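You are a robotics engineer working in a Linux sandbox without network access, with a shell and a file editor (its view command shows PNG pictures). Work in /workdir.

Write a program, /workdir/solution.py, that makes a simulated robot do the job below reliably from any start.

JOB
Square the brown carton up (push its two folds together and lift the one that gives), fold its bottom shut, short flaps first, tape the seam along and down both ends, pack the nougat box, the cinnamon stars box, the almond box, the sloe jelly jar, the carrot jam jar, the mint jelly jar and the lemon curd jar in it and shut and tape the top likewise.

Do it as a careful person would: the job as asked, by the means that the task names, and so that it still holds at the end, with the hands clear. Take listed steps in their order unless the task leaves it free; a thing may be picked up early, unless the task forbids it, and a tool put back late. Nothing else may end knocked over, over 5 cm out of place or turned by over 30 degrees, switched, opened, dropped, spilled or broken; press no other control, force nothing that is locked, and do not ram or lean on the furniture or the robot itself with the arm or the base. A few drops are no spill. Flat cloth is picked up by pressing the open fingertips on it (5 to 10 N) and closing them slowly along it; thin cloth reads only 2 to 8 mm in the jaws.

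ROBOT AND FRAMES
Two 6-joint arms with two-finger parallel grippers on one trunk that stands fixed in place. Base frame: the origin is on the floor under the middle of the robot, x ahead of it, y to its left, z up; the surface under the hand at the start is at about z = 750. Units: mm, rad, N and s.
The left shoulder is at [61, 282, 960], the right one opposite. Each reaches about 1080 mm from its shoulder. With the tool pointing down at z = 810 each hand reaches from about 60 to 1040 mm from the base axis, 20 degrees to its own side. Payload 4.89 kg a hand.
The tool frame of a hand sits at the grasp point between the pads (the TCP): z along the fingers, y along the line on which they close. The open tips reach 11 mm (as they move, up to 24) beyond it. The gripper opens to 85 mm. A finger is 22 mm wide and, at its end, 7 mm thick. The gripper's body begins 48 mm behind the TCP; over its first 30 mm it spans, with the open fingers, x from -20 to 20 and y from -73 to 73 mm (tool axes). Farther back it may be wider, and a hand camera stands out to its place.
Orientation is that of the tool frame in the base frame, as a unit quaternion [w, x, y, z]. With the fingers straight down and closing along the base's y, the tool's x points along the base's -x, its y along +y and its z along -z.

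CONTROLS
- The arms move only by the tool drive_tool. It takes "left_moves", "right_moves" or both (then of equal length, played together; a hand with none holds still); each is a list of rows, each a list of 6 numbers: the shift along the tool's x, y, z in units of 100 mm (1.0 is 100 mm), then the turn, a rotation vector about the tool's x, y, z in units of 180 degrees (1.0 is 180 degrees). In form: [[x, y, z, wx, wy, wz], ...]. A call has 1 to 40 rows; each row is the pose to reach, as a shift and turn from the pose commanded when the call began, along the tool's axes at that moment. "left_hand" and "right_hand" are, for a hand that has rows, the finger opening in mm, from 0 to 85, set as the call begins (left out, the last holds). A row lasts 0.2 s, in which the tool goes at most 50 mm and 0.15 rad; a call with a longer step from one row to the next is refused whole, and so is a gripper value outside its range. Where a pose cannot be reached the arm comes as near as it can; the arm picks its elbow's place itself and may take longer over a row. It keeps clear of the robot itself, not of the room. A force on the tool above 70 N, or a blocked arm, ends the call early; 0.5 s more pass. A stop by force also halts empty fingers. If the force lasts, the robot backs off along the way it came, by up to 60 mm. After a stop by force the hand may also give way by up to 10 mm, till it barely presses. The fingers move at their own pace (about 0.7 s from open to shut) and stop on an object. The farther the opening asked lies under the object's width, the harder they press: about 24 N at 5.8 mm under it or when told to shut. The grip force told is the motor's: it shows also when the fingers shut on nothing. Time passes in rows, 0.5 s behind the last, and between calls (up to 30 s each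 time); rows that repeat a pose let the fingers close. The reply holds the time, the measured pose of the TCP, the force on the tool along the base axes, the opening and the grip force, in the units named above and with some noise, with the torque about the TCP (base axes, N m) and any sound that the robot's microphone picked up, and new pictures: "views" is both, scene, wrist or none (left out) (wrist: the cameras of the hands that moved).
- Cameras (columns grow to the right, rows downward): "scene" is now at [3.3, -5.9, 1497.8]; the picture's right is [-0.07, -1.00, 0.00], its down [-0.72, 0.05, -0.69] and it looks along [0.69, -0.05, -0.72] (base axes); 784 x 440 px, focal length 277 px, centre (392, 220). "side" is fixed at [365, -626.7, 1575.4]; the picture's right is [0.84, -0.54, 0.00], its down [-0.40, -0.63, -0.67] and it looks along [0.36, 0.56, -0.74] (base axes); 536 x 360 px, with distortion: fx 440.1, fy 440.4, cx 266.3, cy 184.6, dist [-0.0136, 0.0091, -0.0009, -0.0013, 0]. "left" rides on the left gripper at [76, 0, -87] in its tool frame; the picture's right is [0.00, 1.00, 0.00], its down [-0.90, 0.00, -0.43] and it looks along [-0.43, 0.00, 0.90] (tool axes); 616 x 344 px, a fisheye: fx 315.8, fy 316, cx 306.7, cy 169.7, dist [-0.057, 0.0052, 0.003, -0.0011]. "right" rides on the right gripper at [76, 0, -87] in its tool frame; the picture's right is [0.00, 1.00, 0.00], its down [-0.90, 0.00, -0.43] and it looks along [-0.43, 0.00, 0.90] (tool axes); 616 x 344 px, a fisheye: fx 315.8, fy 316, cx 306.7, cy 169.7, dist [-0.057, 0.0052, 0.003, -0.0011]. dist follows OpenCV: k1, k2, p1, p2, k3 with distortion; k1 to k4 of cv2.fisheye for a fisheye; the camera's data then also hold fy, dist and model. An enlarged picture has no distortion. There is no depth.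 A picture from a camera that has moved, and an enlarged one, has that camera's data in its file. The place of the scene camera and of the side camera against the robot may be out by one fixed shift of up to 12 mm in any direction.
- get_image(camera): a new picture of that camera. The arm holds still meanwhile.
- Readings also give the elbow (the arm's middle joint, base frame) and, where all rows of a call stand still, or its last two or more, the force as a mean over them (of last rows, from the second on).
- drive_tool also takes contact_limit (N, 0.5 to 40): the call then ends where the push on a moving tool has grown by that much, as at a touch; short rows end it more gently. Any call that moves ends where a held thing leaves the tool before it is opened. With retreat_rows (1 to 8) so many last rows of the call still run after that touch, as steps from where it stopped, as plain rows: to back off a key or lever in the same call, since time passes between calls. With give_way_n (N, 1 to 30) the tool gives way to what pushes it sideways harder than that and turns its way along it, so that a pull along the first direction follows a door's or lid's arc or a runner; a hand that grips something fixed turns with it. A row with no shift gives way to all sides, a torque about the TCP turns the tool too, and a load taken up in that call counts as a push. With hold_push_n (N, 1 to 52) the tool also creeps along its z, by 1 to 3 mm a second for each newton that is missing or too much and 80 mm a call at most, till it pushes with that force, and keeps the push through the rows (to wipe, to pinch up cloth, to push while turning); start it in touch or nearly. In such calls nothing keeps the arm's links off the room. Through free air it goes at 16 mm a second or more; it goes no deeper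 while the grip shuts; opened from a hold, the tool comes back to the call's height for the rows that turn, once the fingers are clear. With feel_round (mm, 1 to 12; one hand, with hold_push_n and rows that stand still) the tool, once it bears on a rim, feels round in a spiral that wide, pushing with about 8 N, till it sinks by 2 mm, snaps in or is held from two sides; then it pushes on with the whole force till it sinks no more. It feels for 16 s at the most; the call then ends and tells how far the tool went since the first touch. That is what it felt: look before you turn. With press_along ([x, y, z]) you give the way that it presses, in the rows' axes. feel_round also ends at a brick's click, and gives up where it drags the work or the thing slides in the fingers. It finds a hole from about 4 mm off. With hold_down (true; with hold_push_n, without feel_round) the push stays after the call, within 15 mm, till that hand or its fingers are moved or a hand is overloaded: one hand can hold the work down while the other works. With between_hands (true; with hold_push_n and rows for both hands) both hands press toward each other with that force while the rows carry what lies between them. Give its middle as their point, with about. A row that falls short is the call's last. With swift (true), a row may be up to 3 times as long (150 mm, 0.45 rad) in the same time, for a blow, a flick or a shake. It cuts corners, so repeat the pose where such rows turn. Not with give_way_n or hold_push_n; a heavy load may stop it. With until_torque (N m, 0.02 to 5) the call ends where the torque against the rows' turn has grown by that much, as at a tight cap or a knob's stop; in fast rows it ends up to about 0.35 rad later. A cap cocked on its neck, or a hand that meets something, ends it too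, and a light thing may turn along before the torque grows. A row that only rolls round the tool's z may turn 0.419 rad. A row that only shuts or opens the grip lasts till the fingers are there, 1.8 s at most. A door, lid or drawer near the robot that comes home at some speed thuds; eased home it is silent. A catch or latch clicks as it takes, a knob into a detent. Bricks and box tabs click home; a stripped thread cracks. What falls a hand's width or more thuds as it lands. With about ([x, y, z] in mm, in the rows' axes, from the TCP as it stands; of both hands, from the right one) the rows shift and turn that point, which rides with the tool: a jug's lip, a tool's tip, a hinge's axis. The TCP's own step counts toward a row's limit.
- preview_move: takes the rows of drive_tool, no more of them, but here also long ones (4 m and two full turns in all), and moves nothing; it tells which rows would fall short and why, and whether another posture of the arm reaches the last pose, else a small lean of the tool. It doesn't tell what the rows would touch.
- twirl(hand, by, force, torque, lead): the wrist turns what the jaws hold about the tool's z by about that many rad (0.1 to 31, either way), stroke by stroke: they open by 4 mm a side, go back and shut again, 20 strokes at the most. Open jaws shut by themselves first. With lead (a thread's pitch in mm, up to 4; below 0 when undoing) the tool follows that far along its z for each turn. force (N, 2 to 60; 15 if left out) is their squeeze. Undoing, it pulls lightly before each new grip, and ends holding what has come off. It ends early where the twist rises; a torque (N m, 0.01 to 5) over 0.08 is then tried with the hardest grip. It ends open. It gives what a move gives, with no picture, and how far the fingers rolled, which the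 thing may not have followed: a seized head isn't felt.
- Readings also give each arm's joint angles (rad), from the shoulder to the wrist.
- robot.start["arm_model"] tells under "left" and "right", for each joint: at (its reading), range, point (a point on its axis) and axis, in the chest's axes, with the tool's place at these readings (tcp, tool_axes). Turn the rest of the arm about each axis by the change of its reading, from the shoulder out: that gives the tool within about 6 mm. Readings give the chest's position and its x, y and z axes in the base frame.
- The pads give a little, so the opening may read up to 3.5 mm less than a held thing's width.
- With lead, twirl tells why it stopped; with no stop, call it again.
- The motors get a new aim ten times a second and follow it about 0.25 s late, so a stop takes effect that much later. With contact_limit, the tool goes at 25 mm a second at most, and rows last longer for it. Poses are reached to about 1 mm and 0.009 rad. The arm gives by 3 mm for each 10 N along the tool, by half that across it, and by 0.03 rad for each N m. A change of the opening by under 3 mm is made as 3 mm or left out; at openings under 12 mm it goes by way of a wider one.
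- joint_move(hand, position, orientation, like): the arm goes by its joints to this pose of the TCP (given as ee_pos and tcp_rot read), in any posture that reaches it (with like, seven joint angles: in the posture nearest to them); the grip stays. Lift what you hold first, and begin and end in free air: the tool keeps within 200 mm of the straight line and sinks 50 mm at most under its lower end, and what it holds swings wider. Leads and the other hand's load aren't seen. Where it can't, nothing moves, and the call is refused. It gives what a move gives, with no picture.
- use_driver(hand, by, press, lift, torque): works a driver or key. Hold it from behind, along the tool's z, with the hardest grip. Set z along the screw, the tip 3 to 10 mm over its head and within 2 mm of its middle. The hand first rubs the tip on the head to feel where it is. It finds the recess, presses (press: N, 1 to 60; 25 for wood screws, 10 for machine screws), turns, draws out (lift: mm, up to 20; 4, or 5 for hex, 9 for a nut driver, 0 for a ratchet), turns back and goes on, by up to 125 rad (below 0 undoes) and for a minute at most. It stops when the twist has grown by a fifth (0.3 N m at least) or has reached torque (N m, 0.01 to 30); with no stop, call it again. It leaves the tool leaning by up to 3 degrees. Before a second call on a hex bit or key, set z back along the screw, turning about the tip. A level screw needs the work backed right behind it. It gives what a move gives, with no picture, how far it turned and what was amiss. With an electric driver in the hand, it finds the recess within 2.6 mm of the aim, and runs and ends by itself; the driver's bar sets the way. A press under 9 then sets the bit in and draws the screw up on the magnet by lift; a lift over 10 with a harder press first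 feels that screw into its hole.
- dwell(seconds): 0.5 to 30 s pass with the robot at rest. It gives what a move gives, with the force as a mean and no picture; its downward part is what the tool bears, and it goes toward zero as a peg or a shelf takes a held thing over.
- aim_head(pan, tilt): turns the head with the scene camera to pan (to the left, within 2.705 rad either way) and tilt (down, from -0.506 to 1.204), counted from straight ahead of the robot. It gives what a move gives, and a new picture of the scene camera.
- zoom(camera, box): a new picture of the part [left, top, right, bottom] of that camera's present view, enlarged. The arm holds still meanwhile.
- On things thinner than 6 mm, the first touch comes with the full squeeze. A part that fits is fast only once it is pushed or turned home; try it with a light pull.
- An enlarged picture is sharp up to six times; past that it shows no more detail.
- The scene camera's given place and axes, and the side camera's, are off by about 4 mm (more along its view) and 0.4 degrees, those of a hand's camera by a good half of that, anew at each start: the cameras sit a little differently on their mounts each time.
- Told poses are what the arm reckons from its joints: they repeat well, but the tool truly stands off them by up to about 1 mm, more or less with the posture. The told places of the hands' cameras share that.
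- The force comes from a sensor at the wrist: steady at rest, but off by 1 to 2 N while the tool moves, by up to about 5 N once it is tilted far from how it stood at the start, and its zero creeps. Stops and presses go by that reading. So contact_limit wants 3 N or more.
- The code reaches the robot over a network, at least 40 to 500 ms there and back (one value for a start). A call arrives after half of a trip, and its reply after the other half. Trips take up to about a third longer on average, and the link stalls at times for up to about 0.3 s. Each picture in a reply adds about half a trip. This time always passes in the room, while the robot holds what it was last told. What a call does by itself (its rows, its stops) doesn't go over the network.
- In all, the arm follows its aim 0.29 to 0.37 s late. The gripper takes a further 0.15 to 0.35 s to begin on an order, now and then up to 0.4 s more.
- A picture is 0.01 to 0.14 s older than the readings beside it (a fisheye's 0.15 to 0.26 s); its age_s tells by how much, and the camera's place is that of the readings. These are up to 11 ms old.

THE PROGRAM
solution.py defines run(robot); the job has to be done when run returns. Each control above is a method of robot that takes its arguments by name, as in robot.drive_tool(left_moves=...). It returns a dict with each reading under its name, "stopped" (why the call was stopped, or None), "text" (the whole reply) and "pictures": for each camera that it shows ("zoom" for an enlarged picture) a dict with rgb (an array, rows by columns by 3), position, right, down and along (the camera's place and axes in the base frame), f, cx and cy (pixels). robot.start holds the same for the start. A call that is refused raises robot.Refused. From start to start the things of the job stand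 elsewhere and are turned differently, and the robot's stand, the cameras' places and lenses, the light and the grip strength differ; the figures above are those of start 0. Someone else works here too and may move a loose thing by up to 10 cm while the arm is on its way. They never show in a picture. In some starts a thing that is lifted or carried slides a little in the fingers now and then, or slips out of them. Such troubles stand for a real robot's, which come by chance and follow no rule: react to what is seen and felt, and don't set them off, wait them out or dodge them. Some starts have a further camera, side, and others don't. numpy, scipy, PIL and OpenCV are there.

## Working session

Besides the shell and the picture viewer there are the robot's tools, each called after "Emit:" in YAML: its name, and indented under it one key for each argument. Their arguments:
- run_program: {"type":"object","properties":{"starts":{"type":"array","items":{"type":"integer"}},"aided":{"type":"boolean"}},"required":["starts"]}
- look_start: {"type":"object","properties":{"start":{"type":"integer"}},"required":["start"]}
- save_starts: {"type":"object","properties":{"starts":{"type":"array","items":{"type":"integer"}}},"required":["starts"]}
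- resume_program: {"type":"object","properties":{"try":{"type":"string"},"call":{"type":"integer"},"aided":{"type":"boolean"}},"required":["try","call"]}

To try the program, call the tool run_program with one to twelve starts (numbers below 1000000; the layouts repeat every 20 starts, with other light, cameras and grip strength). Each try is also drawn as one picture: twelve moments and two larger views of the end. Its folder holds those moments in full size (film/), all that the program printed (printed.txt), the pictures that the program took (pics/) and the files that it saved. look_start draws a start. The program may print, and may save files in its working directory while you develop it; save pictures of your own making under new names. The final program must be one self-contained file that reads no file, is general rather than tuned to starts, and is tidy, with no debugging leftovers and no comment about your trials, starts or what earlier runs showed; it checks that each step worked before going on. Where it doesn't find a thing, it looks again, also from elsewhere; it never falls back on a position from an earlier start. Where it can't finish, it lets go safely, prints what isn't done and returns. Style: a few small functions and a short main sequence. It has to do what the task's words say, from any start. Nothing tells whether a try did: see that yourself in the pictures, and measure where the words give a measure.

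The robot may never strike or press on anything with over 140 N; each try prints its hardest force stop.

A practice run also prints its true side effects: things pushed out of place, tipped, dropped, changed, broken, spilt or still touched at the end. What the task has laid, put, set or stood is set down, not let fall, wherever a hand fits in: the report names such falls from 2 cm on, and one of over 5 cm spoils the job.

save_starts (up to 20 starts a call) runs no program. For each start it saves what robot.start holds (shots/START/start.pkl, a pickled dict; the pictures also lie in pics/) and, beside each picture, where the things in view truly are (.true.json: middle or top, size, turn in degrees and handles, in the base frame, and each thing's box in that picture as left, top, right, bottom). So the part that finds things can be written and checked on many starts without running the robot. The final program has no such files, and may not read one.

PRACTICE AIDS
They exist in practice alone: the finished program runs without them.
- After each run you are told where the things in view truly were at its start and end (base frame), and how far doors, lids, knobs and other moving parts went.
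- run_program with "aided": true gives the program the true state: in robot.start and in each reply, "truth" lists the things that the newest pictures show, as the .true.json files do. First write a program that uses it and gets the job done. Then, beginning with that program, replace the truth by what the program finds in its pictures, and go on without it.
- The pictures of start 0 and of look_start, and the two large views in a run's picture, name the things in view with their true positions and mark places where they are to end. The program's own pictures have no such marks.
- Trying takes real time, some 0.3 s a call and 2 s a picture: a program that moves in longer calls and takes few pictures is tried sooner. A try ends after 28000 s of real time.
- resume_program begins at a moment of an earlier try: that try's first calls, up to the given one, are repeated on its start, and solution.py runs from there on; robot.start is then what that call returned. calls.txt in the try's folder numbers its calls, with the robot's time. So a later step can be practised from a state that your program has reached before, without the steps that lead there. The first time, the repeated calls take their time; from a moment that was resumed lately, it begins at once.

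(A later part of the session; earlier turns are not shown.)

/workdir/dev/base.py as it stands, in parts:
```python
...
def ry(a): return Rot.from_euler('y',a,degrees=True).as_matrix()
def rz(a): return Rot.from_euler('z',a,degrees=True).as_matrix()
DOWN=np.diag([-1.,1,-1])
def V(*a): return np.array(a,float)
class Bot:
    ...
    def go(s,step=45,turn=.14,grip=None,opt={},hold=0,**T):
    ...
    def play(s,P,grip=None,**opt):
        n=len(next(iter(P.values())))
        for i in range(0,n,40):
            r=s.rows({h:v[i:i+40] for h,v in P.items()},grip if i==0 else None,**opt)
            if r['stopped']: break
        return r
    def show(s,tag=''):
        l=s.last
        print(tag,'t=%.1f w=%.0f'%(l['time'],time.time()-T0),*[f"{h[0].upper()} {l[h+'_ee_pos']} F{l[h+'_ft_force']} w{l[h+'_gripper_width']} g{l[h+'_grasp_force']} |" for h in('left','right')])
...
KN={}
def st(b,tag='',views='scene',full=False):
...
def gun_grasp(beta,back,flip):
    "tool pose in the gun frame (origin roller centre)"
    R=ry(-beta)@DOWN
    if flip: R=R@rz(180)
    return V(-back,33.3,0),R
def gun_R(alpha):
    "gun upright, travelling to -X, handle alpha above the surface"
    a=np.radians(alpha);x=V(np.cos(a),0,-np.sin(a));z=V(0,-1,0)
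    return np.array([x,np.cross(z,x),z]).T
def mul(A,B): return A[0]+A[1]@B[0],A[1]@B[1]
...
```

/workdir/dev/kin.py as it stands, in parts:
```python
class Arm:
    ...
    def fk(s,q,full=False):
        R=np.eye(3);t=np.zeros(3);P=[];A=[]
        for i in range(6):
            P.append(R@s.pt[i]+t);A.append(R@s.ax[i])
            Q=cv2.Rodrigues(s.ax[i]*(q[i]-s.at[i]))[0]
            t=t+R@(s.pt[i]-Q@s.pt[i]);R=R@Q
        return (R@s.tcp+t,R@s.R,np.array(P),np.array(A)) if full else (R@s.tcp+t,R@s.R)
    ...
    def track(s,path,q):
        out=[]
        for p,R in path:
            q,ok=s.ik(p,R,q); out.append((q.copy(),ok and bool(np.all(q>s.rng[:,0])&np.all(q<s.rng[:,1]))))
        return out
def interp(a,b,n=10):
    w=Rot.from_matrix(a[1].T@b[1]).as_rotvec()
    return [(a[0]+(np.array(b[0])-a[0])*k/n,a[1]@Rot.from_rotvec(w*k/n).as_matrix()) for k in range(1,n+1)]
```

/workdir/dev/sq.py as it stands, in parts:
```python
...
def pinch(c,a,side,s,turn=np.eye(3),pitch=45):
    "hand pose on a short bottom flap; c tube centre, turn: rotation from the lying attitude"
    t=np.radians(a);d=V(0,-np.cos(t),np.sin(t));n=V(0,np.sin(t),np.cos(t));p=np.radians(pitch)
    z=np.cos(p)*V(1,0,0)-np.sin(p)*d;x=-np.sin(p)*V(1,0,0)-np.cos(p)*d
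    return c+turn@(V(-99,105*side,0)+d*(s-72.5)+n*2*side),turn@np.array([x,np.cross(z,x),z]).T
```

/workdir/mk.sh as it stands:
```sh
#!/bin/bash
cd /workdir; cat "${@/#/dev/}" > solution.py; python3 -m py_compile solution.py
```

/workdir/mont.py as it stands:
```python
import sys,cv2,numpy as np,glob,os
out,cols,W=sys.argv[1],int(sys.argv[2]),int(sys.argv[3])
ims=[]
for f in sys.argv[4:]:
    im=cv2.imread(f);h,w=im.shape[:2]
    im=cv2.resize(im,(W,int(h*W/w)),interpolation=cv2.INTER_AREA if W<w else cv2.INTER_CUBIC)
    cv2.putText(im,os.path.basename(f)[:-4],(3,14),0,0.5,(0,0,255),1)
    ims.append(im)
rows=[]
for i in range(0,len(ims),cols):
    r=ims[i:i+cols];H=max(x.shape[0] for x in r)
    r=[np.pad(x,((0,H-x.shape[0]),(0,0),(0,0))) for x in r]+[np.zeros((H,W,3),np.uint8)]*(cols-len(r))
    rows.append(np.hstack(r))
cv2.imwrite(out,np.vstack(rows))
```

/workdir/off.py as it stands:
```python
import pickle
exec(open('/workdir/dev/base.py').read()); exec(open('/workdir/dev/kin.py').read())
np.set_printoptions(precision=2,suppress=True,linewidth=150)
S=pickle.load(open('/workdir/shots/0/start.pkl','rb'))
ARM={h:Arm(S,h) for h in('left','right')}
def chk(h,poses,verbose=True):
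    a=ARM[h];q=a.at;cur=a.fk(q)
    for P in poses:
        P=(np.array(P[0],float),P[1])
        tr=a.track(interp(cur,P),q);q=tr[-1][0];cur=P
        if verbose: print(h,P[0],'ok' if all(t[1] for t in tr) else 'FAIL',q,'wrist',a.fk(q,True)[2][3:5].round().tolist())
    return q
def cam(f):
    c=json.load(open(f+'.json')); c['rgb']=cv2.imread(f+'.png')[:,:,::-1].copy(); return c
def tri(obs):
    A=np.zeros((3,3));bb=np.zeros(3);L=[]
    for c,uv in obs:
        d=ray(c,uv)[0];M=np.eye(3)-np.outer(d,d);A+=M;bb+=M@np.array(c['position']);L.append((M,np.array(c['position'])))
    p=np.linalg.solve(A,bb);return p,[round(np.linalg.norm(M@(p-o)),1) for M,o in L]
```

View /workdir/runs/010_start3/pics/026_side.png

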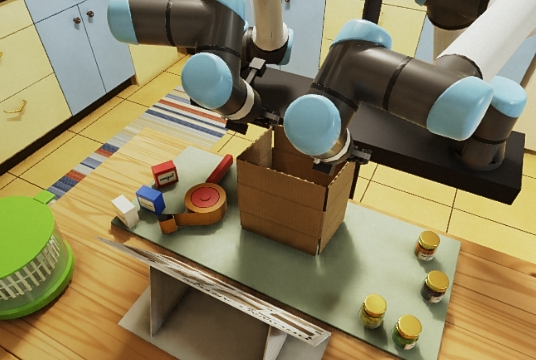

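View /workdir/start0/pics/000_scene.png

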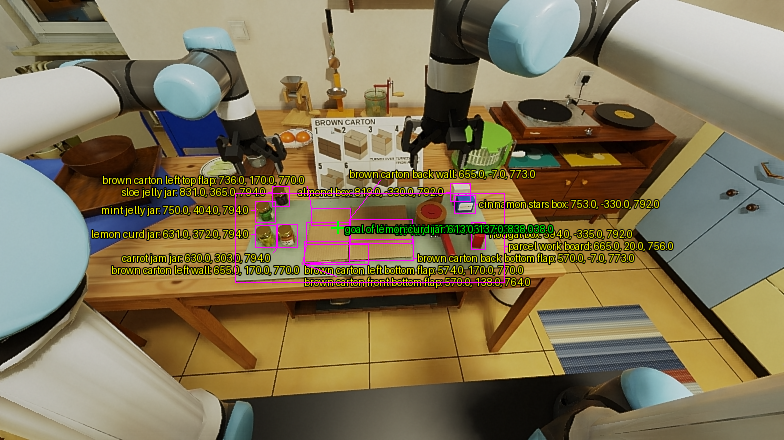

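```bash
cd /workdir && cat runs/010_start3/printed.txt; python3 -c "
import json
for t in json.load(open('shots/3/pics/000_scene.true.json'))['things']: print(t)
"; ls v pics; nproc; free -g
```

```text
pressed t=6.2 w=41 L [535.7, 252.3, 788.5] F[-1.0, 34.4, 2.3] w0.0 g22.9 | R [535.5, -123.1, 788.3] F[-1.9, -34.6, 4.6] w0.0 g23.5 |
92 t=12.1 w=113 L [535.7, 204.7, 790.6] F[0.4, 0.0, -0.9] w0.0 g23.0 | R [534.9, -27.0, 930.9] F[-1.2, -0.3, 0.8] w0.0 g22.7 |
      carton[555, 79, 769] y-90 t3 carton inside[513, 75, 843] y-90 t lw=94[555, 186, 849] Kw=86
rel t=14.8 w=134 L [535.7, 204.6, 790.5] F[0.3, -1.0, 0.0] w0.0 g26.3 | R [534.8, -167.7, 867.9] F[-0.8, 0.1, 0.5] w0.0 g26.3 |
      carton[555, 79, 764] y-90 t0 carton inside[513, 79, 838] y-90 t lw=36[555, 126, 810] Kw=144
35.9 [555.          20.27198107 808.51199586]
pre t=22.1 w=162 L [414.0, 82.2, 841.9] F[-3.1, 5.0, -2.1] w60.3 g0.0 | R [412.8, -109.3, 828.9] F[1.5, -3.2, 1.5] w60.0 g0.0 |
in t=23.7 w=172 L [456.3, 116.4, 817.4] F[-3.4, 4.9, -1.9] w60.3 g0.1 | R [454.5, -74.2, 803.1] F[0.3, -4.2, 2.3] w60.0 g0.1 |
pinched t=26.1 w=193 L [456.4, 117.1, 817.5] F[-3.4, 8.1, -1.3] w3.6 g28.5 | R [454.6, -75.4, 803.1] F[1.1, -6.7, 1.6] w3.6 g28.2 |
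      carton[563, 81, 765] y-88 t1 carton inside[521, 81, 840] y-88 t lbf=-1[480, 127, 811] rbf=1[487, -85, 811] fbf=0[478, 78, 765] Kbf=-0[481, -38, 857] lw=36[561, 129, 811] Kw=144[567, -35, 856]
up t=30.4 w=236 L [536.4, 129.6, 1012.2] F[-0.1, 6.9, -1.1] w3.6 g28.8 | R [510.8, -77.5, 1015.7] F[-0.2, -5.8, -0.9] w3.9 g28.5 |
      carton[449, 26, 904] y-89 t91 carton inside[525, 27, 945] y-89 t lbf=-0[524, 131, 987] rbf=6[528, -79, 980] lw=89[522, 133, 906] fbf=0[451, 24, 989] Kbf=-0[600, 24, 986] Kw=91[598, 26, 901] ltf=0[520, 135, 825]
over t=33.1 w=261 L [532.5, 138.8, 996.5] F[0.3, 11.3, -1.3] w3.9 g28.6 | R [515.8, -86.4, 1001.4] F[-0.6, -10.6, -0.4] w4.5 g29.3 |
      carton[465, -19, 890] y-88 t93 carton inside[542, -17, 928] y-88 t rbf=8 fbf=-3 lw=127[518, 133, 891] rw=127 Kw=53
     torque [-0.53, -0.66, 0.01] []
     torque [0.65, 0.68, -0.47] []
down t=35.9 w=288 L [537.6, 129.0, 989.4] F[1.6, 4.5, 16.8] w4.5 g28.5 | R [511.7, -78.7, 998.3] F[-0.4, -6.3, 31.3] w3.9 g28.5 |
      carton[453, 19, 883] y-89 t90 carton inside[527, 21, 925] y-89 t lbf=2 rbf=5 lw=92[525, 131, 883] rw=92 fbf=-2 Kw=88
     torque [-0.88, 0.22, 0.75] []
     torque [0.4, 0.25, 0.59] []
free t=39.7 w=307 L [537.0, 127.1, 1052.9] F[1.1, -0.2, -0.8] w50.1 g0.1 | R [510.8, -73.4, 1056.4] F[-2.0, 1.3, -1.5] w50.4 g0.1 |
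      carton[454, 41, 883] y-88 t90 carton inside[528, 43, 926] y-88 t lbf=1[524, 138, 965] rbf=1[531, -74, 965] fbf=-2[453, 41, 969] Kbf=-0[601, 24, 969] lw=81[524, 139, 883] Kw=99[601, 24, 883] ltf=0[524, 139, 802]
{'name': 'brown carton', 'centre': [555.0, 137.0, 764.0], 'size': [210.0, 96.0, 4.0], 'yaw': -90.0, 'tilt': 0, 'foot_top_z': [762.0, 765.0]}
{'name': 'nougat box', 'centre': [554.0, -358.0, 792.0], 'size': [62.0, 34.0, 60.0], 'yaw': 146.0, 'tilt': 0, 'foot_top_z': [762.0, 822.0], 'box': [484, 219, 505, 246]}
{'name': 'brown carton inside', 'top': [513.0, 137.0, 838.0], 'size': [198.0, 133.0], 'yaw': -90.0}
{'name': 'cinnamon stars box', 'centre': [653.0, -330.0, 792.0], 'size': [62.0, 34.0, 60.0], 'yaw': -90.0, 'tilt': 0, 'foot_top_z': [762.0, 822.0], 'box': [468, 201, 492, 220]}
{'name': 'almond box', 'centre': [715.0, -362.0, 792.0], 'size': [62.0, 34.0, 60.0], 'yaw': 73.0, 'tilt': 0, 'foot_top_z': [762.0, 822.0], 'box': [474, 188, 496, 207]}
{'name': 'sloe jelly jar', 'centre': [574.0, 397.0, 794.0], 'size': [50.0, 49.0, 64.0], 'yaw': 143.0, 'tilt': 0, 'foot_top_z': [762.0, 826.0], 'box': [255, 218, 276, 240]}
{'name': 'carrot jam jar', 'centre': [469.0, 359.0, 794.0], 'size': [50.0, 49.0, 64.0], 'yaw': 117.0, 'tilt': 0, 'foot_top_z': [762.0, 826.0], 'box': [257, 244, 280, 267]}
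{'name': 'mint jelly jar', 'centre': [706.0, 366.0, 794.0], 'size': [50.0, 49.0, 64.0], 'yaw': 158.0, 'tilt': 0, 'foot_top_z': [762.0, 826.0], 'box': [276, 190, 294, 210]}
{'name': 'lemon curd jar', 'centre': [692.0, 292.0, 794.0], 'size': [50.0, 49.0, 64.0], 'yaw': -84.0, 'tilt': 0, 'foot_top_z': [762.0, 826.0], 'box': [296, 192, 314, 214]}
{'name': 'red tape gun', 'centre': [558.0, -204.0, 791.0], 'size': [307.0, 125.0, 58.0], 'yaw': 3.0, 'tilt': 0, 'foot_top_z': [762.0, 820.0], 'handles': [[466.0, -226.0, 791.0]], 'box': [426, 193, 468, 275]}
{'name': 'brown carton back wall', 'centre': [555.0, -8.0, 773.0], 'moves': 'turns', 'axis': [-1.0, 0.0, 0.0], 'pivot': [555.0, -113.0, 771.0], 'now': 178.0, 'shut_open': [90.0, 0.0], 'box': [355, 225, 421, 249]}
{'name': 'brown carton back bottom flap', 'centre': [470.0, -7.0, 773.0], 'handles': [[441.0, -41.0, 773.0]], 'moves': 'turns', 'axis': [0.0, -1.0, 0.0], 'pivot': [507.0, -8.0, 773.0], 'now': 0.0, 'shut_open': [90.0, 0.0], 'box': [355, 248, 422, 269]}
{'name': 'brown carton back top flap', 'centre': [640.0, -8.0, 773.0], 'handles': [[669.0, -8.0, 773.0]], 'moves': 'turns', 'axis': [0.0, 1.0, 0.0], 'pivot': [603.0, -8.0, 773.0], 'now': 0.0, 'shut_open': [90.0, 0.0], 'box': [359, 209, 418, 225]}
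{'name': 'brown carton left top flap', 'centre': [636.0, 170.0, 770.0], 'handles': [[665.0, 170.0, 770.0]], 'moves': 'turns', 'axis': [0.0, 1.0, -0.03], 'pivot': [599.0, 170.0, 770.0], 'now': 0.0, 'shut_open': [90.0, 0.0], 'box': [317, 211, 358, 227]}
{'name': 'parcel work board', 'centre': [565.0, 20.0, 756.0], 'size': [840.0, 360.0, 12.0], 'yaw': -90.0, 'tilt': 0, 'foot_top_z': [750.0, 762.0], 'box': [237, 198, 520, 287]}
{'name': 'brown carton left wall', 'centre': [555.0, 170.0, 770.0], 'moves': 'turns', 'axis': [-1.0, 0.0, 0.0], 'pivot': [555.0, 97.0, 771.0], 'now': 2.0, 'shut_open': [90.0, 0.0], 'box': [311, 226, 358, 249]}
pics:

v:
a.png
all.png
b.png
2
               total        used        free      shared  buff/cache   available
Mem:               3           0           3           0           0           3
Swap:              0           0           0
```

```bash
cd /workdir && for d in runs/002_start0 runs/003_start0 runs/004_start0; do echo $d; ls $d/pics | grep png | tr '\n' ' '; echo; done; python3 mont.py v/a.png 5 300 runs/002_start0/pics/*zoom*.png
```

```text
runs/002_start0
000_left.png 000_right.png 000_scene.png 000_side.png 002_zoom.png 003_zoom.png 004_zoom.png 005_zoom.png 008_right.png 009_zoom.png 010_zoom.png 011_zoom.png 012_zoom.png 015_right.png 016_zoom.png 017_zoom.png 018_right.png 
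runs/003_start0
000_left.png 000_right.png 000_scene.png 000_side.png 002_right.png 003_zoom.png 006_right.png 007_zoom.png 009_right.png 010_zoom.png 014_right.png 015_zoom.png 018_right.png 019_zoom.png 023_right.png 024_zoom.png 026_right.png 027_zoom.png 031_zoom.png 032_scene.png 033_zoom.png 
runs/004_start0
000_left.png 000_right.png 000_scene.png 000_side.png 011_scene.png 012_side.png 014_scene.png 016_scene.png 018_scene.png 020_scene.png 022_scene.png 024_scene.png 026_scene.png 028_scene.png 029_side.png 031_scene.png 034_scene.png 
```

View /workdir/v/a.png

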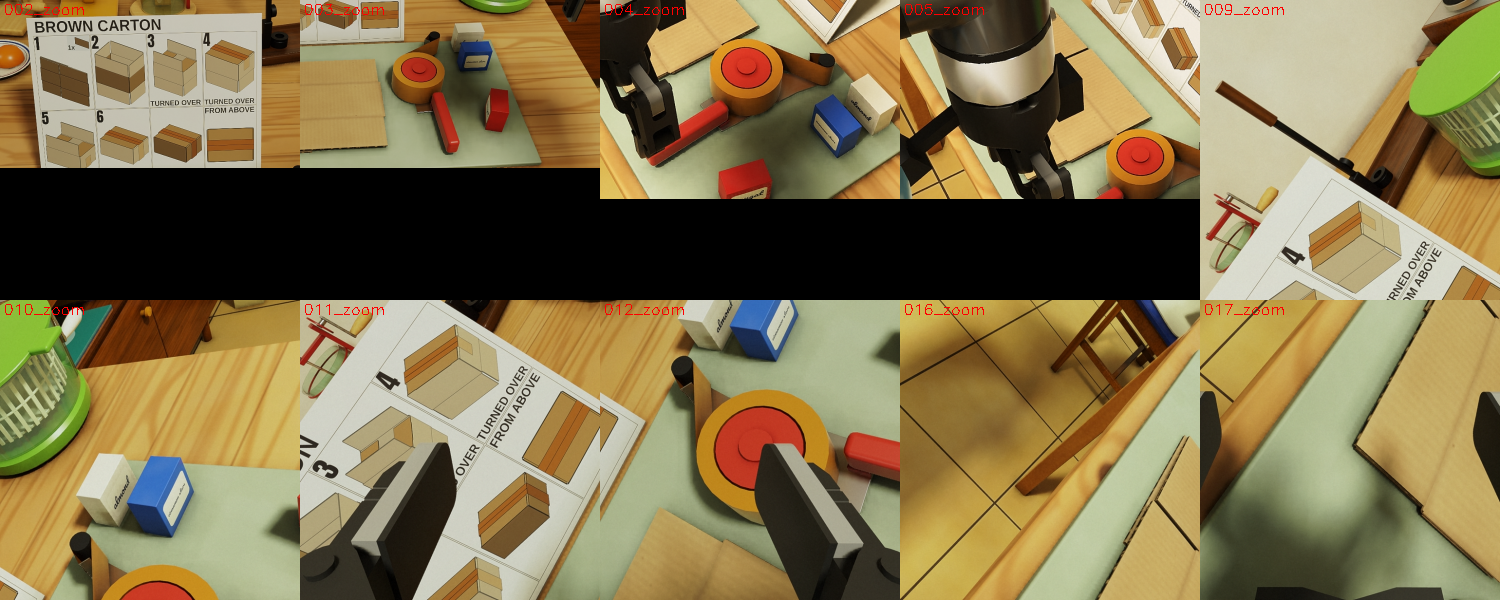

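```bash
cd /workdir && python3 mont.py v/a.png 3 520 runs/003_start0/pics/{003,007,010,015,019,024,027,031,033}_zoom.png
```

```text
(no output)
```

View /workdir/v/a.png

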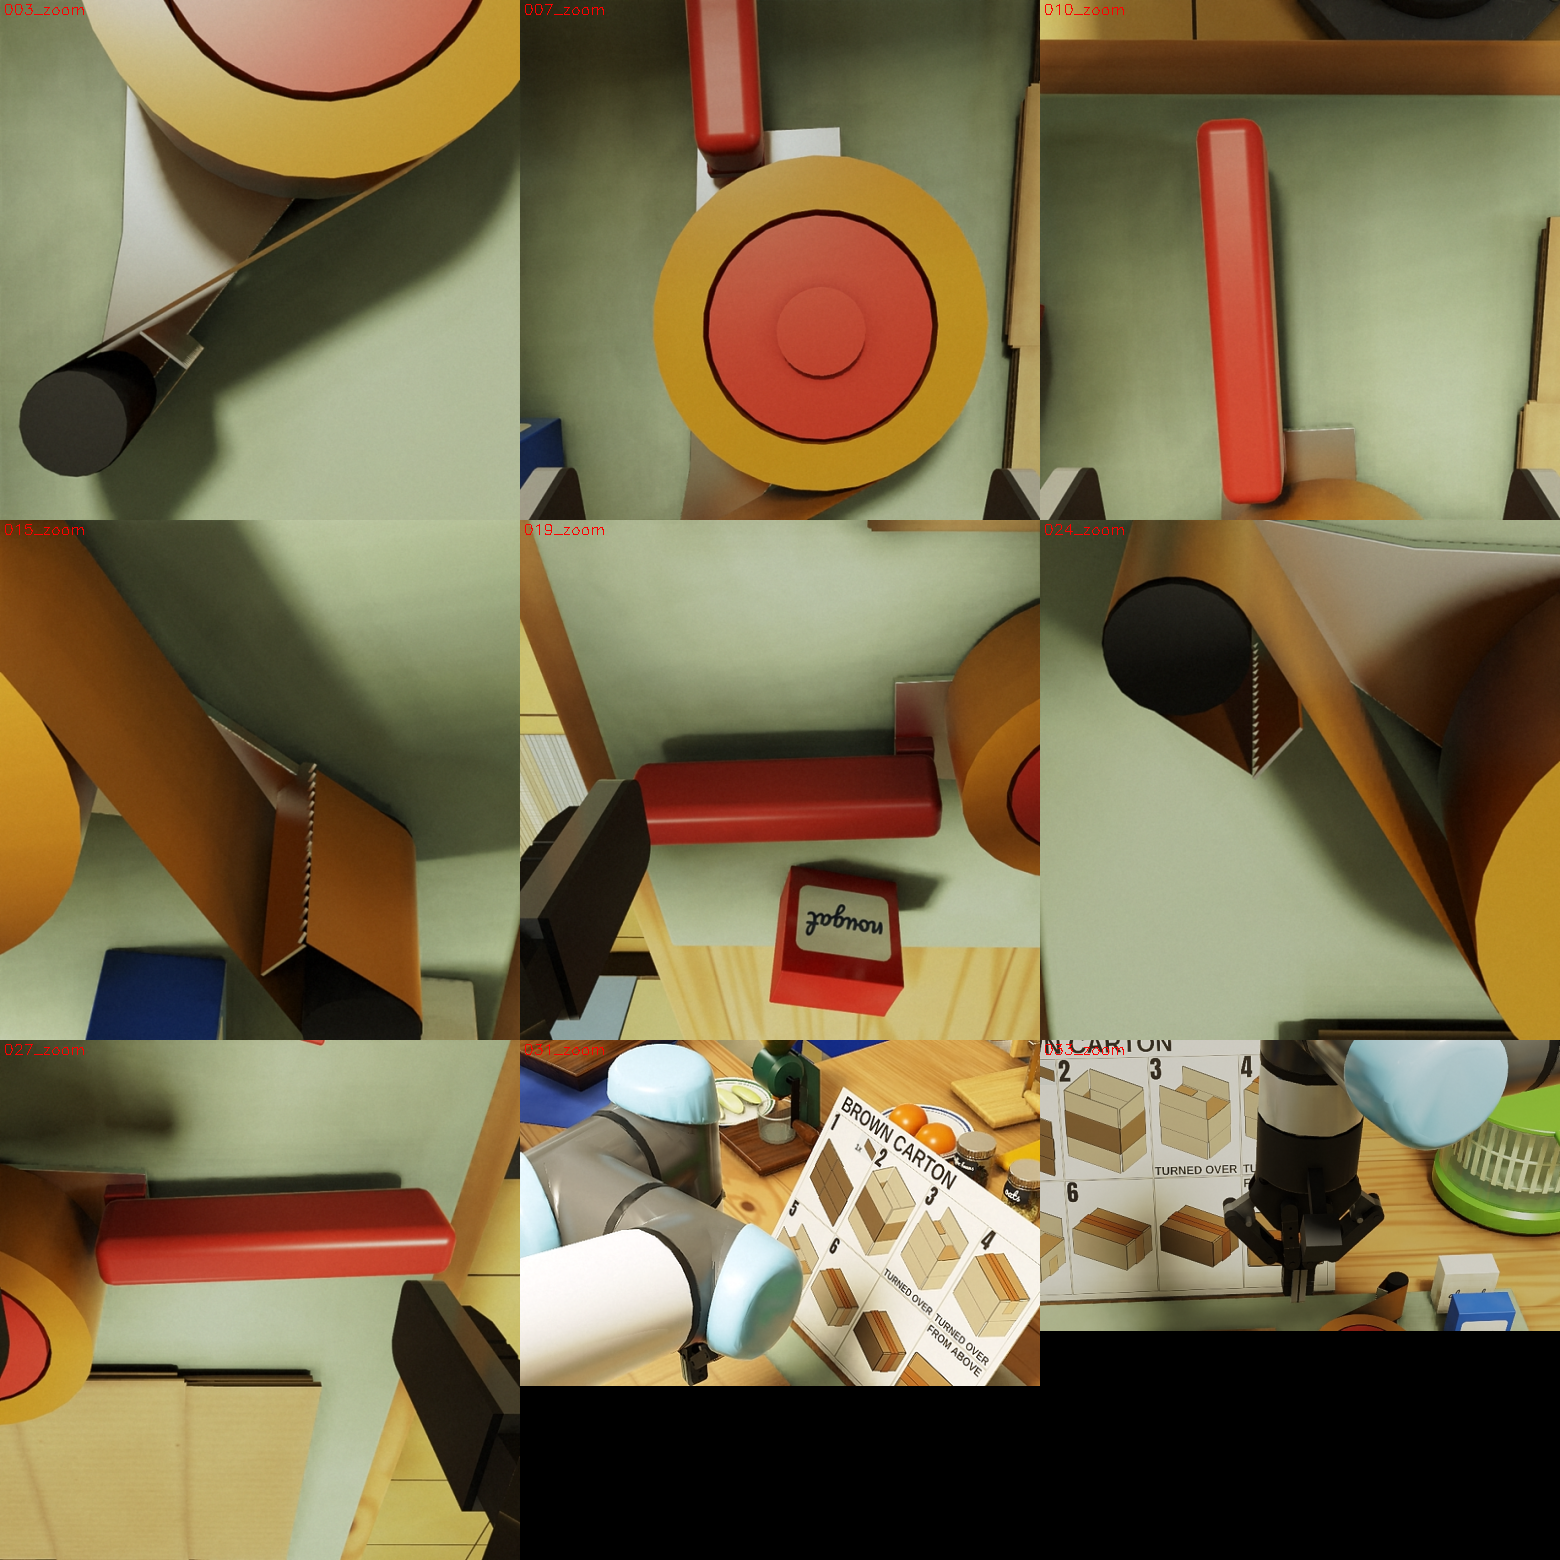

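```bash
cd /workdir && cat > /tmp/k1.py <<'E'
exec(open('/workdir/off.py').read()); exec(open('/workdir/dev/sq.py').read())
for h in ARM: print(h,ARM[h].rng.T, ARM[h].at); print(ARM[h].fk(ARM[h].at,True)[2].round())
def links(h,q):
    p,R,J,A=ARM[h].fk(q,True)
    # UR wrist: J3 axis point, wrist2 centre, wrist3 centre
    def near(P1,A1,P2,A2):
        n=np.linalg.lstsq(np.c_[A1,-A2],P2-P1,rcond=None)[0];return P1+A1*n[0]
    w2=near(J[3],A[3],J[4],A[4]);w3=near(J[4],A[4],J[5],A[5])
    return p,R,J,A,w2,w3
for h in ARM:
    p,R,J,A,w2,w3=links(h,ARM[h].at);print(h,p,w2,w3,A)
import glob
for n in range(20):
    T={}
    for c in('scene','left','right','side'):
        for t in json.load(open(f'/workdir/shots/{n}/pics/000_{c}.true.json'))['things']: T[t['name']]=t
    o=V(*T['brown carton inside']['top'])-V(613,137,838)
    s=pickle.load(open(f'/workdir/shots/{n}/start.pkl','rb'))
    print(n,o[:2],s['chest position'],'gun',(V(*T['red tape gun']['centre'])-o)[:2],T['red tape gun']['yaw'],' '.join(f"{k[:3]}({t['centre'][0]-o[0]:.0f},{t['centre'][1]-o[1]:.0f})" for k,t in sorted(T.items()) if 'jar' in k or 'box' in k))
E
python3 /tmp/k1.py
```

```text
left [[-2.97 -1.66  0.03 -1.15 -2.97 -3.05]
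 [ 2.97  1.95  2.86  4.76  2.97  3.05]] [-0.01  0.13  1.6   1.73  1.57 -0.01]
[[  60.  420.  960.]
 [  61.  282.  960.]
 [ 115.  413. 1382.]
 [ 502.  416. 1320.]
 [ 503.  289. 1320.]
 [ 603.  290. 1220.]]
right [[-2.97 -1.66  0.03 -1.15 -2.97 -3.05]
 [ 2.97  1.95  2.86  4.76  2.97  3.05]] [ 0.37 -0.03  1.5   1.47  1.57  0.37]
[[  60. -420.  960.]
 [  10. -291.  960.]
 [  46. -418. 1385.]
 [ 410. -278. 1425.]
 [ 365. -159. 1425.]
 [ 458. -123. 1325.]]
left [ 602.7  290.1 1077.5] [ 502.68  289.4  1319.5 ] [ 602.68  290.17 1319.52] [[ 0.    0.   -1.  ]
 [-0.01  1.    0.  ]
 [-0.01  1.    0.  ]
 [ 0.01 -1.    0.  ]
 [ 1.    0.01  0.  ]
 [-0.    0.    1.  ]]
right [ 458.2 -123.1 1183. ] [ 364.59 -159.2  1424.9 ] [ 457.9  -123.29 1425.03] [[ 0.    0.    1.  ]
 [-0.36  0.93  0.  ]
 [-0.36  0.93  0.  ]
 [ 0.36 -0.93  0.  ]
 [-0.93 -0.36 -0.  ]
 [ 0.    0.   -1.  ]]Traceback (most recent call last):
  File "/tmp/k1.py", line 19, in <module>
    print(n,o[:2],s['chest position'],'gun',(V(*T['red tape gun']['centre'])-o)[:2],T['red tape gun']['yaw'],' '.join(f"{k[:3]}({t['centre'][0]-o[0]:.0f},{t['centre'][1]-o[1]:.0f})" for k,t in sorted(T.items()) if 'jar' in k or 'box' in k))
                                                ~^^^^^^^^^^^^^^^^
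KeyError: 'red tape gun'
```

```bash
cd /workdir && sed -i "s/'gun',(V(\*T\['red tape gun'\]\['centre'\])-o)\[:2\],T\['red tape gun'\]\['yaw'\]/[(k,(V(*t['centre'])-o)[:2],t['yaw']) for k,t in T.items() if 'gun' in k or 'tape' in k]/" /tmp/k1.py && python3 /tmp/k1.py | tail -20
```

```text
0 [0. 0.] [-0.0, 0.0, 960.1] [] alm(819,-330) car(630,303) cin(753,-330) lem(631,372) min(750,404) nou(594,-335) slo(831,365)
1 [ 50. -50.] [-0.1, 0.1, 960.2] [('red tape gun', array([ 658., -204.]), 3.0)] alm(819,-330) car(831,406) cin(597,-330) lem(710,317) min(554,366) nou(663,-326) slo(829,291)
2 [-100.   50.] [-0.0, -0.1, 959.9] [('red tape gun', array([ 659., -204.]), 3.0)] alm(682,-361) car(561,349) cin(822,-366) lem(826,277) min(672,283) nou(618,-328) slo(734,382)
3 [-100.    0.] [0.0, 0.1, 959.9] [('red tape gun', array([ 658., -204.]), 3.0)] alm(815,-362) car(569,359) cin(753,-330) lem(792,292) min(806,366) nou(654,-358) slo(674,397)
4 [-50. -50.] [0.1, 0.1, 960.1] [('red tape gun', array([ 658., -204.]), 3.0)] alm(819,-330) car(617,408) cin(753,-351) lem(813,292) min(717,361) nou(625,-334) slo(802,377)
5 [-100.  -50.] [0.1, 0.0, 960.0] [('red tape gun', array([ 658., -204.]), 3.0)] alm(819,-330) car(610,338) cin(736,-353) lem(811,200) min(700,313) nou(622,-358) slo(786,337)
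6 [0. 0.] [0.1, 0.0, 959.9] [('red tape gun', array([ 658., -204.]), 3.0)] alm(819,-330) car(618,372) cin(753,-330) lem(566,293) min(829,328) nou(641,-360) slo(739,357)
7 [-50. -50.] [0.0, -0.0, 960.1] [('red tape gun', array([ 658., -204.]), 3.0)] alm(597,-343) car(598,315) cin(773,-369) lem(741,306) min(657,406) nou(683,-369) slo(824,374)
8 [0. 0.] [0.1, -0.0, 959.9] [('red tape gun', array([ 658., -204.]), 3.0)] alm(819,-330) car(672,383) cin(753,-330) lem(827,354) min(751,307) nou(594,-329) slo(577,336)
9 [-50. -50.] [0.1, 0.1, 960.1] [('red tape gun', array([ 658., -204.]), 3.0)] alm(799,-339) car(749,306) cin(598,-368) lem(835,327) min(596,375) nou(725,-342) slo(736,409)
10 [-50. -50.] [-0.1, -0.0, 959.9] [('red tape gun', array([ 658., -204.]), 3.0)] alm(819,-330) car(606,385) cin(719,-362) lem(792,398) min(704,336) nou(606,-362) slo(550,272)
11 [ -55. -112.] [-0.1, 0.1, 960.1] [('red tape gun', array([ 656., -205.]), 3.0)] alm(816,-332) car(635,357) cin(756,-355) lem(804,283) min(725,296) nou(684,-331) slo(772,395)
12 [-50. -50.] [0.1, 0.0, 959.9] [('red tape gun', array([ 658., -204.]), 3.0)] alm(819,-330) car(722,289) cin(628,-365) lem(612,359) min(532,297) nou(717,-368) slo(715,396)
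13 [0. 0.] [-0.1, -0.0, 960.1] [('red tape gun', array([ 658., -204.]), 3.0)] alm(828,-367) car(592,359) cin(753,-330) lem(746,303) min(796,404) nou(611,-325) slo(677,387)
14 [ -6. -35.] [0.2, 0.2, 960.1] [('red tape gun', array([ 657., -205.]), 3.0)] alm(817,-332) car(621,330) cin(751,-331) lem(724,305) min(545,317) nou(618,-330) slo(833,405)
15 [-100.    0.] [-0.1, -0.2, 960.0] [('red tape gun', array([ 659., -204.]), 3.0)] alm(819,-330) car(815,48) cin(753,-330) lem(820,301) min(555,299) nou(658,-320) slo(721,357)
16 [-100.  100.] [-0.2, -0.2, 960.0] [('red tape gun', array([ 659., -204.]), 3.0)] alm(819,-330) car(660,386) cin(707,-353) lem(828,395) min(546,337) nou(593,-331) slo(804,294)
17 [ -56. -105.] [-0.2, -0.1, 960.0] [('red tape gun', array([ 657., -204.]), 3.0)] alm(756,-321) car(577,338) cin(804,-14) lem(675,372) min(797,290) nou(609,-358) slo(829,406)
18 [-104.   13.] [0.0, 0.1, 959.9] [('red tape gun', array([ 656., -204.]), 3.0)] alm(819,-348) car(578,321) cin(750,-331) lem(718,287) min(682,377) nou(684,-331) slo(798,344)
19 [-100.    0.] [-0.1, 0.1, 960.0] [('red tape gun', array([ 658., -204.]), 3.0)] alm(819,-330) car(737,379) cin(734,-357) lem(550,315) min(639,406) nou(607,-314) slo(759,302)
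```

```bash
cd /workdir && cat >> off.py <<'E'
def _near(P1,A1,P2,A2):
    n=np.linalg.lstsq(np.c_[A1,-A2],P2-P1,rcond=None)[0];return P1+A1*n[0]
def body(h,q):
    "spheres (x,y,z,r) along one arm"
    p,R,J,A=ARM[h].fk(q,True);w2=_near(J[3],A[3],J[4],A[4]);w3=_near(J[4],A[4],J[5],A[5])
    n=(w2-J[3])/np.linalg.norm(w2-J[3]);u=(w3-w2)/100;z=R[:,2]
    C=[(J[0]+n*138,J[2]+n*131,58),(J[2]+n*131,J[2],60),(J[2],J[3],45),(J[3]-n*20,w2,45),(w2-u*25,w3,45),(w3-z*25,p-z*110,43),(p-z*100+R[:,0]*80,p-z*95,22)]
    return np.vstack([np.c_[np.linspace(a,b,7),[r]*7] for a,b,r in C])
def gap(A,B): return (np.linalg.norm(A[:,None,:3]-B[None,:,:3],axis=2)-A[:,None,3]-B[None,:,3]).min()
def chk2(seq,n=6):
    q={h:ARM[h].at for h in ARM};cur={h:ARM[h].fk(q[h]) for h in ARM}
    for S_ in seq:
        tr={h:ARM[h].track(interp(cur[h],S_.get(h,cur[h]),n),q[h]) for h in ARM}
        g=min(gap(body('left',a[0]),body('right',b[0])) for a,b in zip(tr['left'],tr['right']))
        for h in ARM: q[h]=tr[h][-1][0];cur[h]=S_.get(h,cur[h])
        B={h:body(h,q[h]) for h in ARM}
        print('gap %4.0f'%g,*[f"| {h[0]} {'ok  ' if all(t[1] for t in tr[h]) else 'FAIL'} {q[h]} xmin {B[h][21:,0].min():.0f} low {(B[h][:,2]-B[h][:,3]).min():.0f}" for h in S_])
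E
cat > /tmp/k2.py <<'E'
exec(open('/workdir/off.py').read()); exec(open('/workdir/dev/sq.py').read())
H={'left':1,'right':-1};SS={'left':72,'right':72}
for cx,cy in((550,60),(650,-50),(550,160)):
  for sg in(1,-1):
    print(cx,cy,sg)
    chk2([{h:pinch(V(cx,cy,900),90,H[h],SS[h],rz(sg*y)@ry(90)) for h in H} for y in(0,45,70,90)])
print('gun')
g=gun_grasp(45,220,0)
for cx,cy in((500,60),(550,60),(550,160),(600,60),(650,-50)):
  print(cx,cy)
  for zt in(933,862):
    up=lambda x,z,a:{'right':mul((V(x,cy,z),gun_R(a)),g)}
    chk2([up(cx+121,zt-50,105),up(cx,zt+12,60),up(cx-121,zt-55,30)])
E
python3 /tmp/k2.py
```

```text
550 60 1
gap  124 | l ok   [0.18 0.59 1.16 0.98 1.45 0.12] xmin 564 low 902 | r ok   [0.34 0.73 0.94 0.91 1.34 0.24] xmin 564 low 902
gap  108 | l ok   [0.06 0.23 1.73 1.37 1.02 0.67] xmin 484 low 902 | r FAIL [ 0.5   1.2   0.05  0.49  1.77 -0.21] xmin 624 low 902
gap   92 | l ok   [0.06 0.04 2.03 1.8  0.82 1.18] xmin 388 low 902 | r FAIL [ 0.6   1.22  0.05  0.59  2.   -0.47] xmin 607 low 902
gap   65 | l ok   [ 0.14 -0.03  2.22  2.33  0.8   1.77] xmin 320 low 902 | r FAIL [ 0.68  1.23  0.05  0.72  2.16 -0.72] xmin 564 low 902
550 60 -1
gap  124 | l ok   [0.18 0.59 1.16 0.98 1.45 0.12] xmin 564 low 902 | r ok   [0.34 0.73 0.94 0.91 1.34 0.24] xmin 564 low 902
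gap  107 | l ok   [ 0.36  0.85  0.73  0.84  1.86 -0.31] xmin 635 low 902 | r ok   [0.26 0.33 1.63 1.49 0.91 0.89] xmin 484 low 902
gap   89 | l ok   [ 0.47  0.87  0.71  0.95  2.07 -0.58] xmin 619 low 902 | r ok   [0.31 0.18 1.93 2.08 0.79 1.51] xmin 389 low 902
gap   56 | l ok   [ 0.56  0.81  0.85  1.17  2.21 -0.85] xmin 563 low 902 | r ok   [0.4  0.18 2.07 2.62 0.86 2.11] xmin 336 low 902
650 -50 1
gap  124 | l ok   [0.29 1.09 0.27 0.59 1.37 0.2 ] xmin 664 low 902 | r ok   [0.17 0.89 0.65 0.76 1.45 0.12] xmin 664 low 902
gap  104 | l ok   [0.21 0.53 1.33 1.36 0.93 0.83] xmin 584 low 902 | r FAIL [ 0.33  1.1   0.29  0.67  1.89 -0.33] xmin 699 low 902
gap   71 | l ok   [0.24 0.36 1.68 1.93 0.79 1.42] xmin 487 low 902 | r FAIL [ 0.43  1.11  0.29  0.8   2.1  -0.63] xmin 681 low 902
gap   42 | l ok   [0.32 0.32 1.85 2.48 0.83 2.  ] xmin 430 low 902 | r FAIL [ 0.51  1.13  0.26  0.94  2.24 -0.91] xmin 649 low 902
650 -50 -1
gap  124 | l ok   [0.29 1.09 0.27 0.59 1.37 0.2 ] xmin 664 low 902 | r ok   [0.17 0.89 0.65 0.76 1.45 0.12] xmin 664 low 902
gap  101 | l FAIL [ 0.44  1.13  0.27  0.65  1.82 -0.25] xmin 657 low 902 | r ok   [0.06 0.46 1.42 1.29 1.01 0.68] xmin 584 low 902
gap   62 | l FAIL [ 0.53  1.14  0.27  0.76  2.04 -0.54] xmin 642 low 902 | r ok   [0.07 0.26 1.77 1.76 0.82 1.19] xmin 488 low 902
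gap   28 | l FAIL [ 0.6   1.14  0.27  0.91  2.2  -0.81] xmin 605 low 902 | r ok   [0.13 0.19 1.97 2.3  0.79 1.76] xmin 420 low 902
550 160 1
gap  124 | l ok   [0.03 0.52 1.27 1.01 1.55 0.02] xmin 564 low 902 | r ok   [0.46 0.91 0.62 0.8  1.25 0.33] xmin 564 low 902
gap  114 | l ok   [-0.13  0.19  1.76  1.28  1.13  0.5 ] xmin 484 low 902 | r FAIL [ 0.59  1.37 -0.24  0.35  1.71 -0.14] xmin 572 low 902
gap   78 | l ok   [-0.16 -0.03  2.05  1.57  0.91  0.9 ] xmin 396 low 902 | r FAIL [ 0.69  1.38 -0.24  0.44  1.94 -0.4 ] xmin 559 low 902
gap   46 | l ok   [-0.12 -0.16  2.26  1.98  0.79  1.4 ] xmin 320 low 902 | r FAIL [ 0.76  1.39 -0.24  0.55  2.11 -0.64] xmin 515 low 902
550 160 -1
gap  124 | l ok   [0.03 0.52 1.27 1.01 1.55 0.02] xmin 564 low 902 | r ok   [0.46 0.91 0.62 0.8  1.25 0.33] xmin 564 low 902
gap  103 | l ok   [ 0.24  0.7   1.    0.99  1.95 -0.41] xmin 635 low 902 | r ok   [0.42 0.45 1.49 1.59 0.85 1.07] xmin 484 low 902
gap   75 | l ok   [ 0.36  0.69  1.04  1.16  2.14 -0.69] xmin 611 low 902 | r ok   [0.48 0.34 1.78 2.25 0.79 1.75] xmin 398 low 902
gap   40 | l ok   [ 0.44  0.63  1.18  1.41  2.26 -0.98] xmin 553 low 902 | r ok   [0.58 0.35 1.87 2.72 0.94 2.32] xmin 351 low 902
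gun
500 60
gap  207 | r ok   [0.24 0.65 1.03 1.67 0.75 1.92] xmin 633 low 902
gap  180 | r ok   [ 0.52 -0.09  2.07  2.8   1.11  2.07] xmin 259 low 902
gap  158 | r ok   [1.13 0.23 2.53 3.96 1.83 2.06] xmin 38 low 902
gap  208 | r ok   [0.24 0.69 1.15 1.83 0.75 1.92] xmin 633 low 902
gap  181 | r ok   [0.52 0.01 2.19 3.01 1.11 2.07] xmin 259 low 902
gap  158 | r ok   [1.13 0.52 2.54 4.26 1.83 2.06] xmin 38 low 870
550 60
gap  219 | r ok   [0.23 0.79 0.79 1.55 0.75 1.89] xmin 683 low 902
gap  179 | r ok   [ 0.46 -0.01  1.99  2.78  1.07  2.02] xmin 305 low 902
gap  166 | r ok   [0.98 0.24 2.52 3.97 1.68 2.  ] xmin 82 low 902
gap  219 | r ok   [0.23 0.81 0.93 1.72 0.75 1.89] xmin 683 low 902
gap  180 | r ok   [0.46 0.09 2.1  2.98 1.07 2.02] xmin 305 low 902
gap  169 | r ok   [0.98 0.52 2.53 4.26 1.68 2.  ] xmin 82 low 870
550 160
gap  151 | r ok   [0.34 0.96 0.5  1.56 0.76 2.07] xmin 687 low 902
gap   79 | r ok   [0.64 0.18 1.79 2.83 1.21 2.16] xmin 318 low 902
gap   73 | r ok   [1.12 0.39 2.24 3.83 1.82 2.06] xmin 87 low 902
gap  151 | r ok   [0.34 0.96 0.69 1.75 0.76 2.07] xmin 687 low 902
gap   80 | r ok   [0.64 0.27 1.89 3.01 1.21 2.16] xmin 318 low 902
gap   77 | r ok   [1.12 0.59 2.25 4.04 1.82 2.06] xmin 87 low 870
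600 60
gap  227 | r ok   [0.21 0.99 0.42 1.37 0.75 1.87] xmin 732 low 902
gap  180 | r ok   [0.41 0.08 1.89 2.75 1.04 1.98] xmin 352 low 902
gap  184 | r ok   [0.84 0.26 2.49 3.96 1.55 1.95] xmin 127 low 902
gap  228 | r ok   [0.21 0.97 0.64 1.57 0.75 1.87] xmin 732 low 902
gap  180 | r ok   [0.41 0.17 2.   2.95 1.04 1.98] xmin 352 low 902
gap  188 | r ok   [0.84 0.53 2.5  4.24 1.55 1.95] xmin 127 low 870
650 -50
gap  295 | r FAIL [ 0.08  1.21 -0.06  0.96  0.77  1.68] xmin 779 low 902
gap  291 | r FAIL [ 0.15  1.83 -1.94  0.53  0.87  1.74] xmin 384 low 791
gap  297 | r FAIL [ 0.36  2.45 -2.72  0.9   1.11  1.77] xmin 161 low 572
gap  295 | r ok   [0.08 1.05 0.46 1.32 0.77 1.68] xmin 782 low 902
gap  291 | r ok   [0.15 0.09 2.05 2.79 0.87 1.74] xmin 384 low 902
gap  308 | r ok   [0.36 0.52 2.73 4.41 1.11 1.77] xmin 161 low 872
```

```bash
cd /workdir && cat > dev/fl.py <<'E'
Z=V(0,0,1)
def unit(a): return V(np.cos(np.radians(a)),np.sin(np.radians(a)),0)
def carton_now(b):
    st(b,'state',full=True)
    w={k:V(*KN['brown carton '+k]['centre']) for k in('left wall','back wall')};f=V(*KN['brown carton']['centre'])
    c=(w['back wall']+f)/2;d=w['left wall']-c
    return c,np.degrees(np.arctan2(d[1],d[0]))
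def leaning(psi,side,lean,flipcam=True):
    "tool at the end side*u of the seam, leaning outward, closing across the seam"
    R=rz(psi)@ry(side*lean)@DOWN
    return R@rz(180) if side>0 and flipcam else R
def tipat(p,R): return p-24*R[:,2],R
def shorts(b,c,psi,zh,ends,tmax,flipcam=True):
    u=unit(psi);lam=20
    def P(side,th,r=42,extra=0):
        t=np.radians(th);off=2+11*abs(np.cos(t+np.radians(lam)))+extra
        a,w=r*np.sin(t)-off*np.cos(t),r*np.cos(t)+off*np.sin(t)
        return tipat(V(c[0],c[1],zh+w)+u*side*(107-a),leaning(psi,side,lam,flipcam))
    b.go(**{h:(P(s,0,50,18)[0]+Z*50,P(s,0)[1]) for h,s in ends.items()},grip={h:0 for h in ends})
    A=list(np.arange(0,tmax,15))+[tmax,tmax]
    b.play({h:[P(s,0,75,18),P(s,0,50,18)]+[P(s,t) for t in A] for h,s in ends.items()})
    st(b,'short in',full=True)
    b.go(**{h:(b.cmd[h][0]+Z*130+u*s*30,None) for h,s in ends.items()},step=30)
    st(b,'short out',full=True)
def longs(b,c,psi,zl,ends,flipcam=True,lean={'left':30,'right':30}):
    u=unit(psi);v=unit(psi+90);half={'left':22,'right':7};sv={'left':1,'right':-1}
    def P(h,th,r=48,extra=0,du=0,dv=0,dz=0):
        t=np.radians(th);a,w=r*np.sin(t)-2*np.cos(t),r*np.cos(t)+2*np.sin(t)
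        return tipat(V(c[0],c[1],zl+w+dz+11*np.sin(np.radians(lean[h])))+v*sv[h]*(74.5-a+half[h]+extra-dv)+u*ends[h]*du,leaning(psi,ends[h],lean[h],flipcam))
    b.go(**{h:(P(h,0,55,25,du=10)[0]+Z*60,P(h,0)[1]) for h in ends},grip={'left':30,'right':0})
    b.play({h:[P(h,0,85,25,du=10),P(h,0,55,25,du=10)]+[P(h,t,du=max(10,t/3.5)) for t in(0,15,30,45,60,72,82,88,88)] for h in ends})
    st(b,'long in',full=True)
    b.play({'left':[P('left',88,du=30+k*5,dv=k*48.5/5,dz=z) for k,z in zip((1,2,3,4,5,5,5,5),(4,6,6,6,4,0,-2,-2))],'right':[P('right',90,du=26)]*8})
    st(b,'long held',full=True)
    b.go(right=(b.cmd['right'][0]+Z*100+u*ends['right']*60,None))
    st(b,'left only',full=True)
def take_gun(b,o):
    G0=(V(802,-247,791)+o,rz(3));P=mul(G0,GG)
    b.go(right=(P[0]-P[1][:,2]*100+Z*60,P[1]),grip={'right':50})
    b.play({'right':[(P[0]-P[1][:,2]*d,P[1]) for d in(110,80,50,25,8,0)]})
    b.go(right=P,grip={'right':0},hold=2)
    b.go(right=(P[0]+V(0,-40,180),None),step=40);b.show('gun')
GG=gun_grasp(45,220,0)
def gunat(c,phi,s,z,al):
    "roller centre at s along the travel direction phi"
    return mul((V(c[0],c[1],z)+unit(phi)*s,rz(phi-180)@gun_R(al)),GG)
def say(b,tag):
    b.show(tag);print('     T',b.last['right_ft_torque'],[l for l in b.last['text'].split('\n') if not any(l.startswith(k) for k in('left_','right_','time','chest','head'))])
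E
cat > dev/e2.py <<'E'
def run(robot):
    b=Bot(robot);o=V(-100,0,0)
    c,psi=carton_now(b);psi=92;print(c,psi)
    ends={'left':1,'right':-1}
    shorts(b,c,psi,927,ends,135)
    robot.get_image(camera='side')
    c,_=carton_now(b)
    longs(b,c,psi,931,ends)
    robot.get_image(camera='side')
    take_gun(b,o)
    c,_=carton_now(b)
    b.go(right=gunat(c,psi,-150,890,105),hold=1);say(b,'ready')
    robot.get_image(camera='side')
E
./mk.sh base.py sq.py fl.py e2.py && python3 fake.py 3 "
T=truth(F.start)
T['brown carton']['centre']=[454,41,883];T['brown carton back wall']['centre']=[601,24,883];T['brown carton left wall']['centre']=[524,139,883]" | grep -v '^     '
```

```text
state t=0.0 w=0 L [642.7, 349.8, 1061.9] F[0.0, 0.0, 0.0] w85.2 g0.1 | R [551.2, -103.4, 1082.0] F[0.0, 0.0, 0.0] w85.2 g0.0 |
[527.5  32.5 883. ] 92
short in t=7.1 w=0 L [524.8, 109.5, 928.3] F[0.0, 0.0, 0.0] w0.0 g0.1 | R [530.2, -44.5, 928.3] F[0.0, 0.0, 0.0] w0.0 g0.0 |
short out t=9.4 w=0 L [523.8, 139.5, 1058.3] F[0.0, 0.0, 0.0] w0.0 g0.1 | R [531.2, -74.5, 1058.3] F[0.0, 0.0, 0.0] w0.0 g0.0 |
state t=9.4 w=0 L [523.8, 139.5, 1058.3] F[0.0, 0.0, 0.0] w0.0 g0.1 | R [531.2, -74.5, 1058.3] F[0.0, 0.0, 0.0] w0.0 g0.0 |
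long in t=15.5 w=0 L [477.6, 67.9, 961.0] F[0.0, 0.0, 0.0] w30.0 g0.1 | R [562.4, -3.4, 961.0] F[0.0, 0.0, 0.0] w0.0 g0.0 |
long held t=18.4 w=0 L [525.1, 99.5, 959.0] F[0.0, 0.0, 0.0] w30.0 g0.1 | R [562.3, -4.3, 959.3] F[0.0, 0.0, 0.0] w0.0 g0.0 |
left only t=20.3 w=0 L [525.1, 99.5, 959.0] F[0.0, 0.0, 0.0] w30.0 g0.1 | R [564.4, -64.3, 1059.3] F[0.0, 0.0, 0.0] w0.0 g0.0 |
  !! ROW TOO LONG call 18 right 0 53.39917473684541 5.4640350958413914e-17
gun t=29.7 w=0 L [525.1, 99.5, 959.0] F[0.0, 0.0, 0.0] w30.0 g0.1 | R [480.6, -265.3, 971.0] F[0.0, 0.0, 0.0] w0.0 g0.0 |
state t=29.7 w=0 L [525.1, 99.5, 959.0] F[0.0, 0.0, 0.0] w30.0 g0.1 | R [480.6, -265.3, 971.0] F[0.0, 0.0, 0.0] w0.0 g0.0 |
ready t=35.6 w=0 L [525.1, 99.5, 959.0] F[0.0, 0.0, 0.0] w30.0 g0.1 | R [535.8, -206.5, 1093.9] F[0.0, 0.0, 0.0] w0.0 g0.0 |
time 36.099999999999994 calls 23
```

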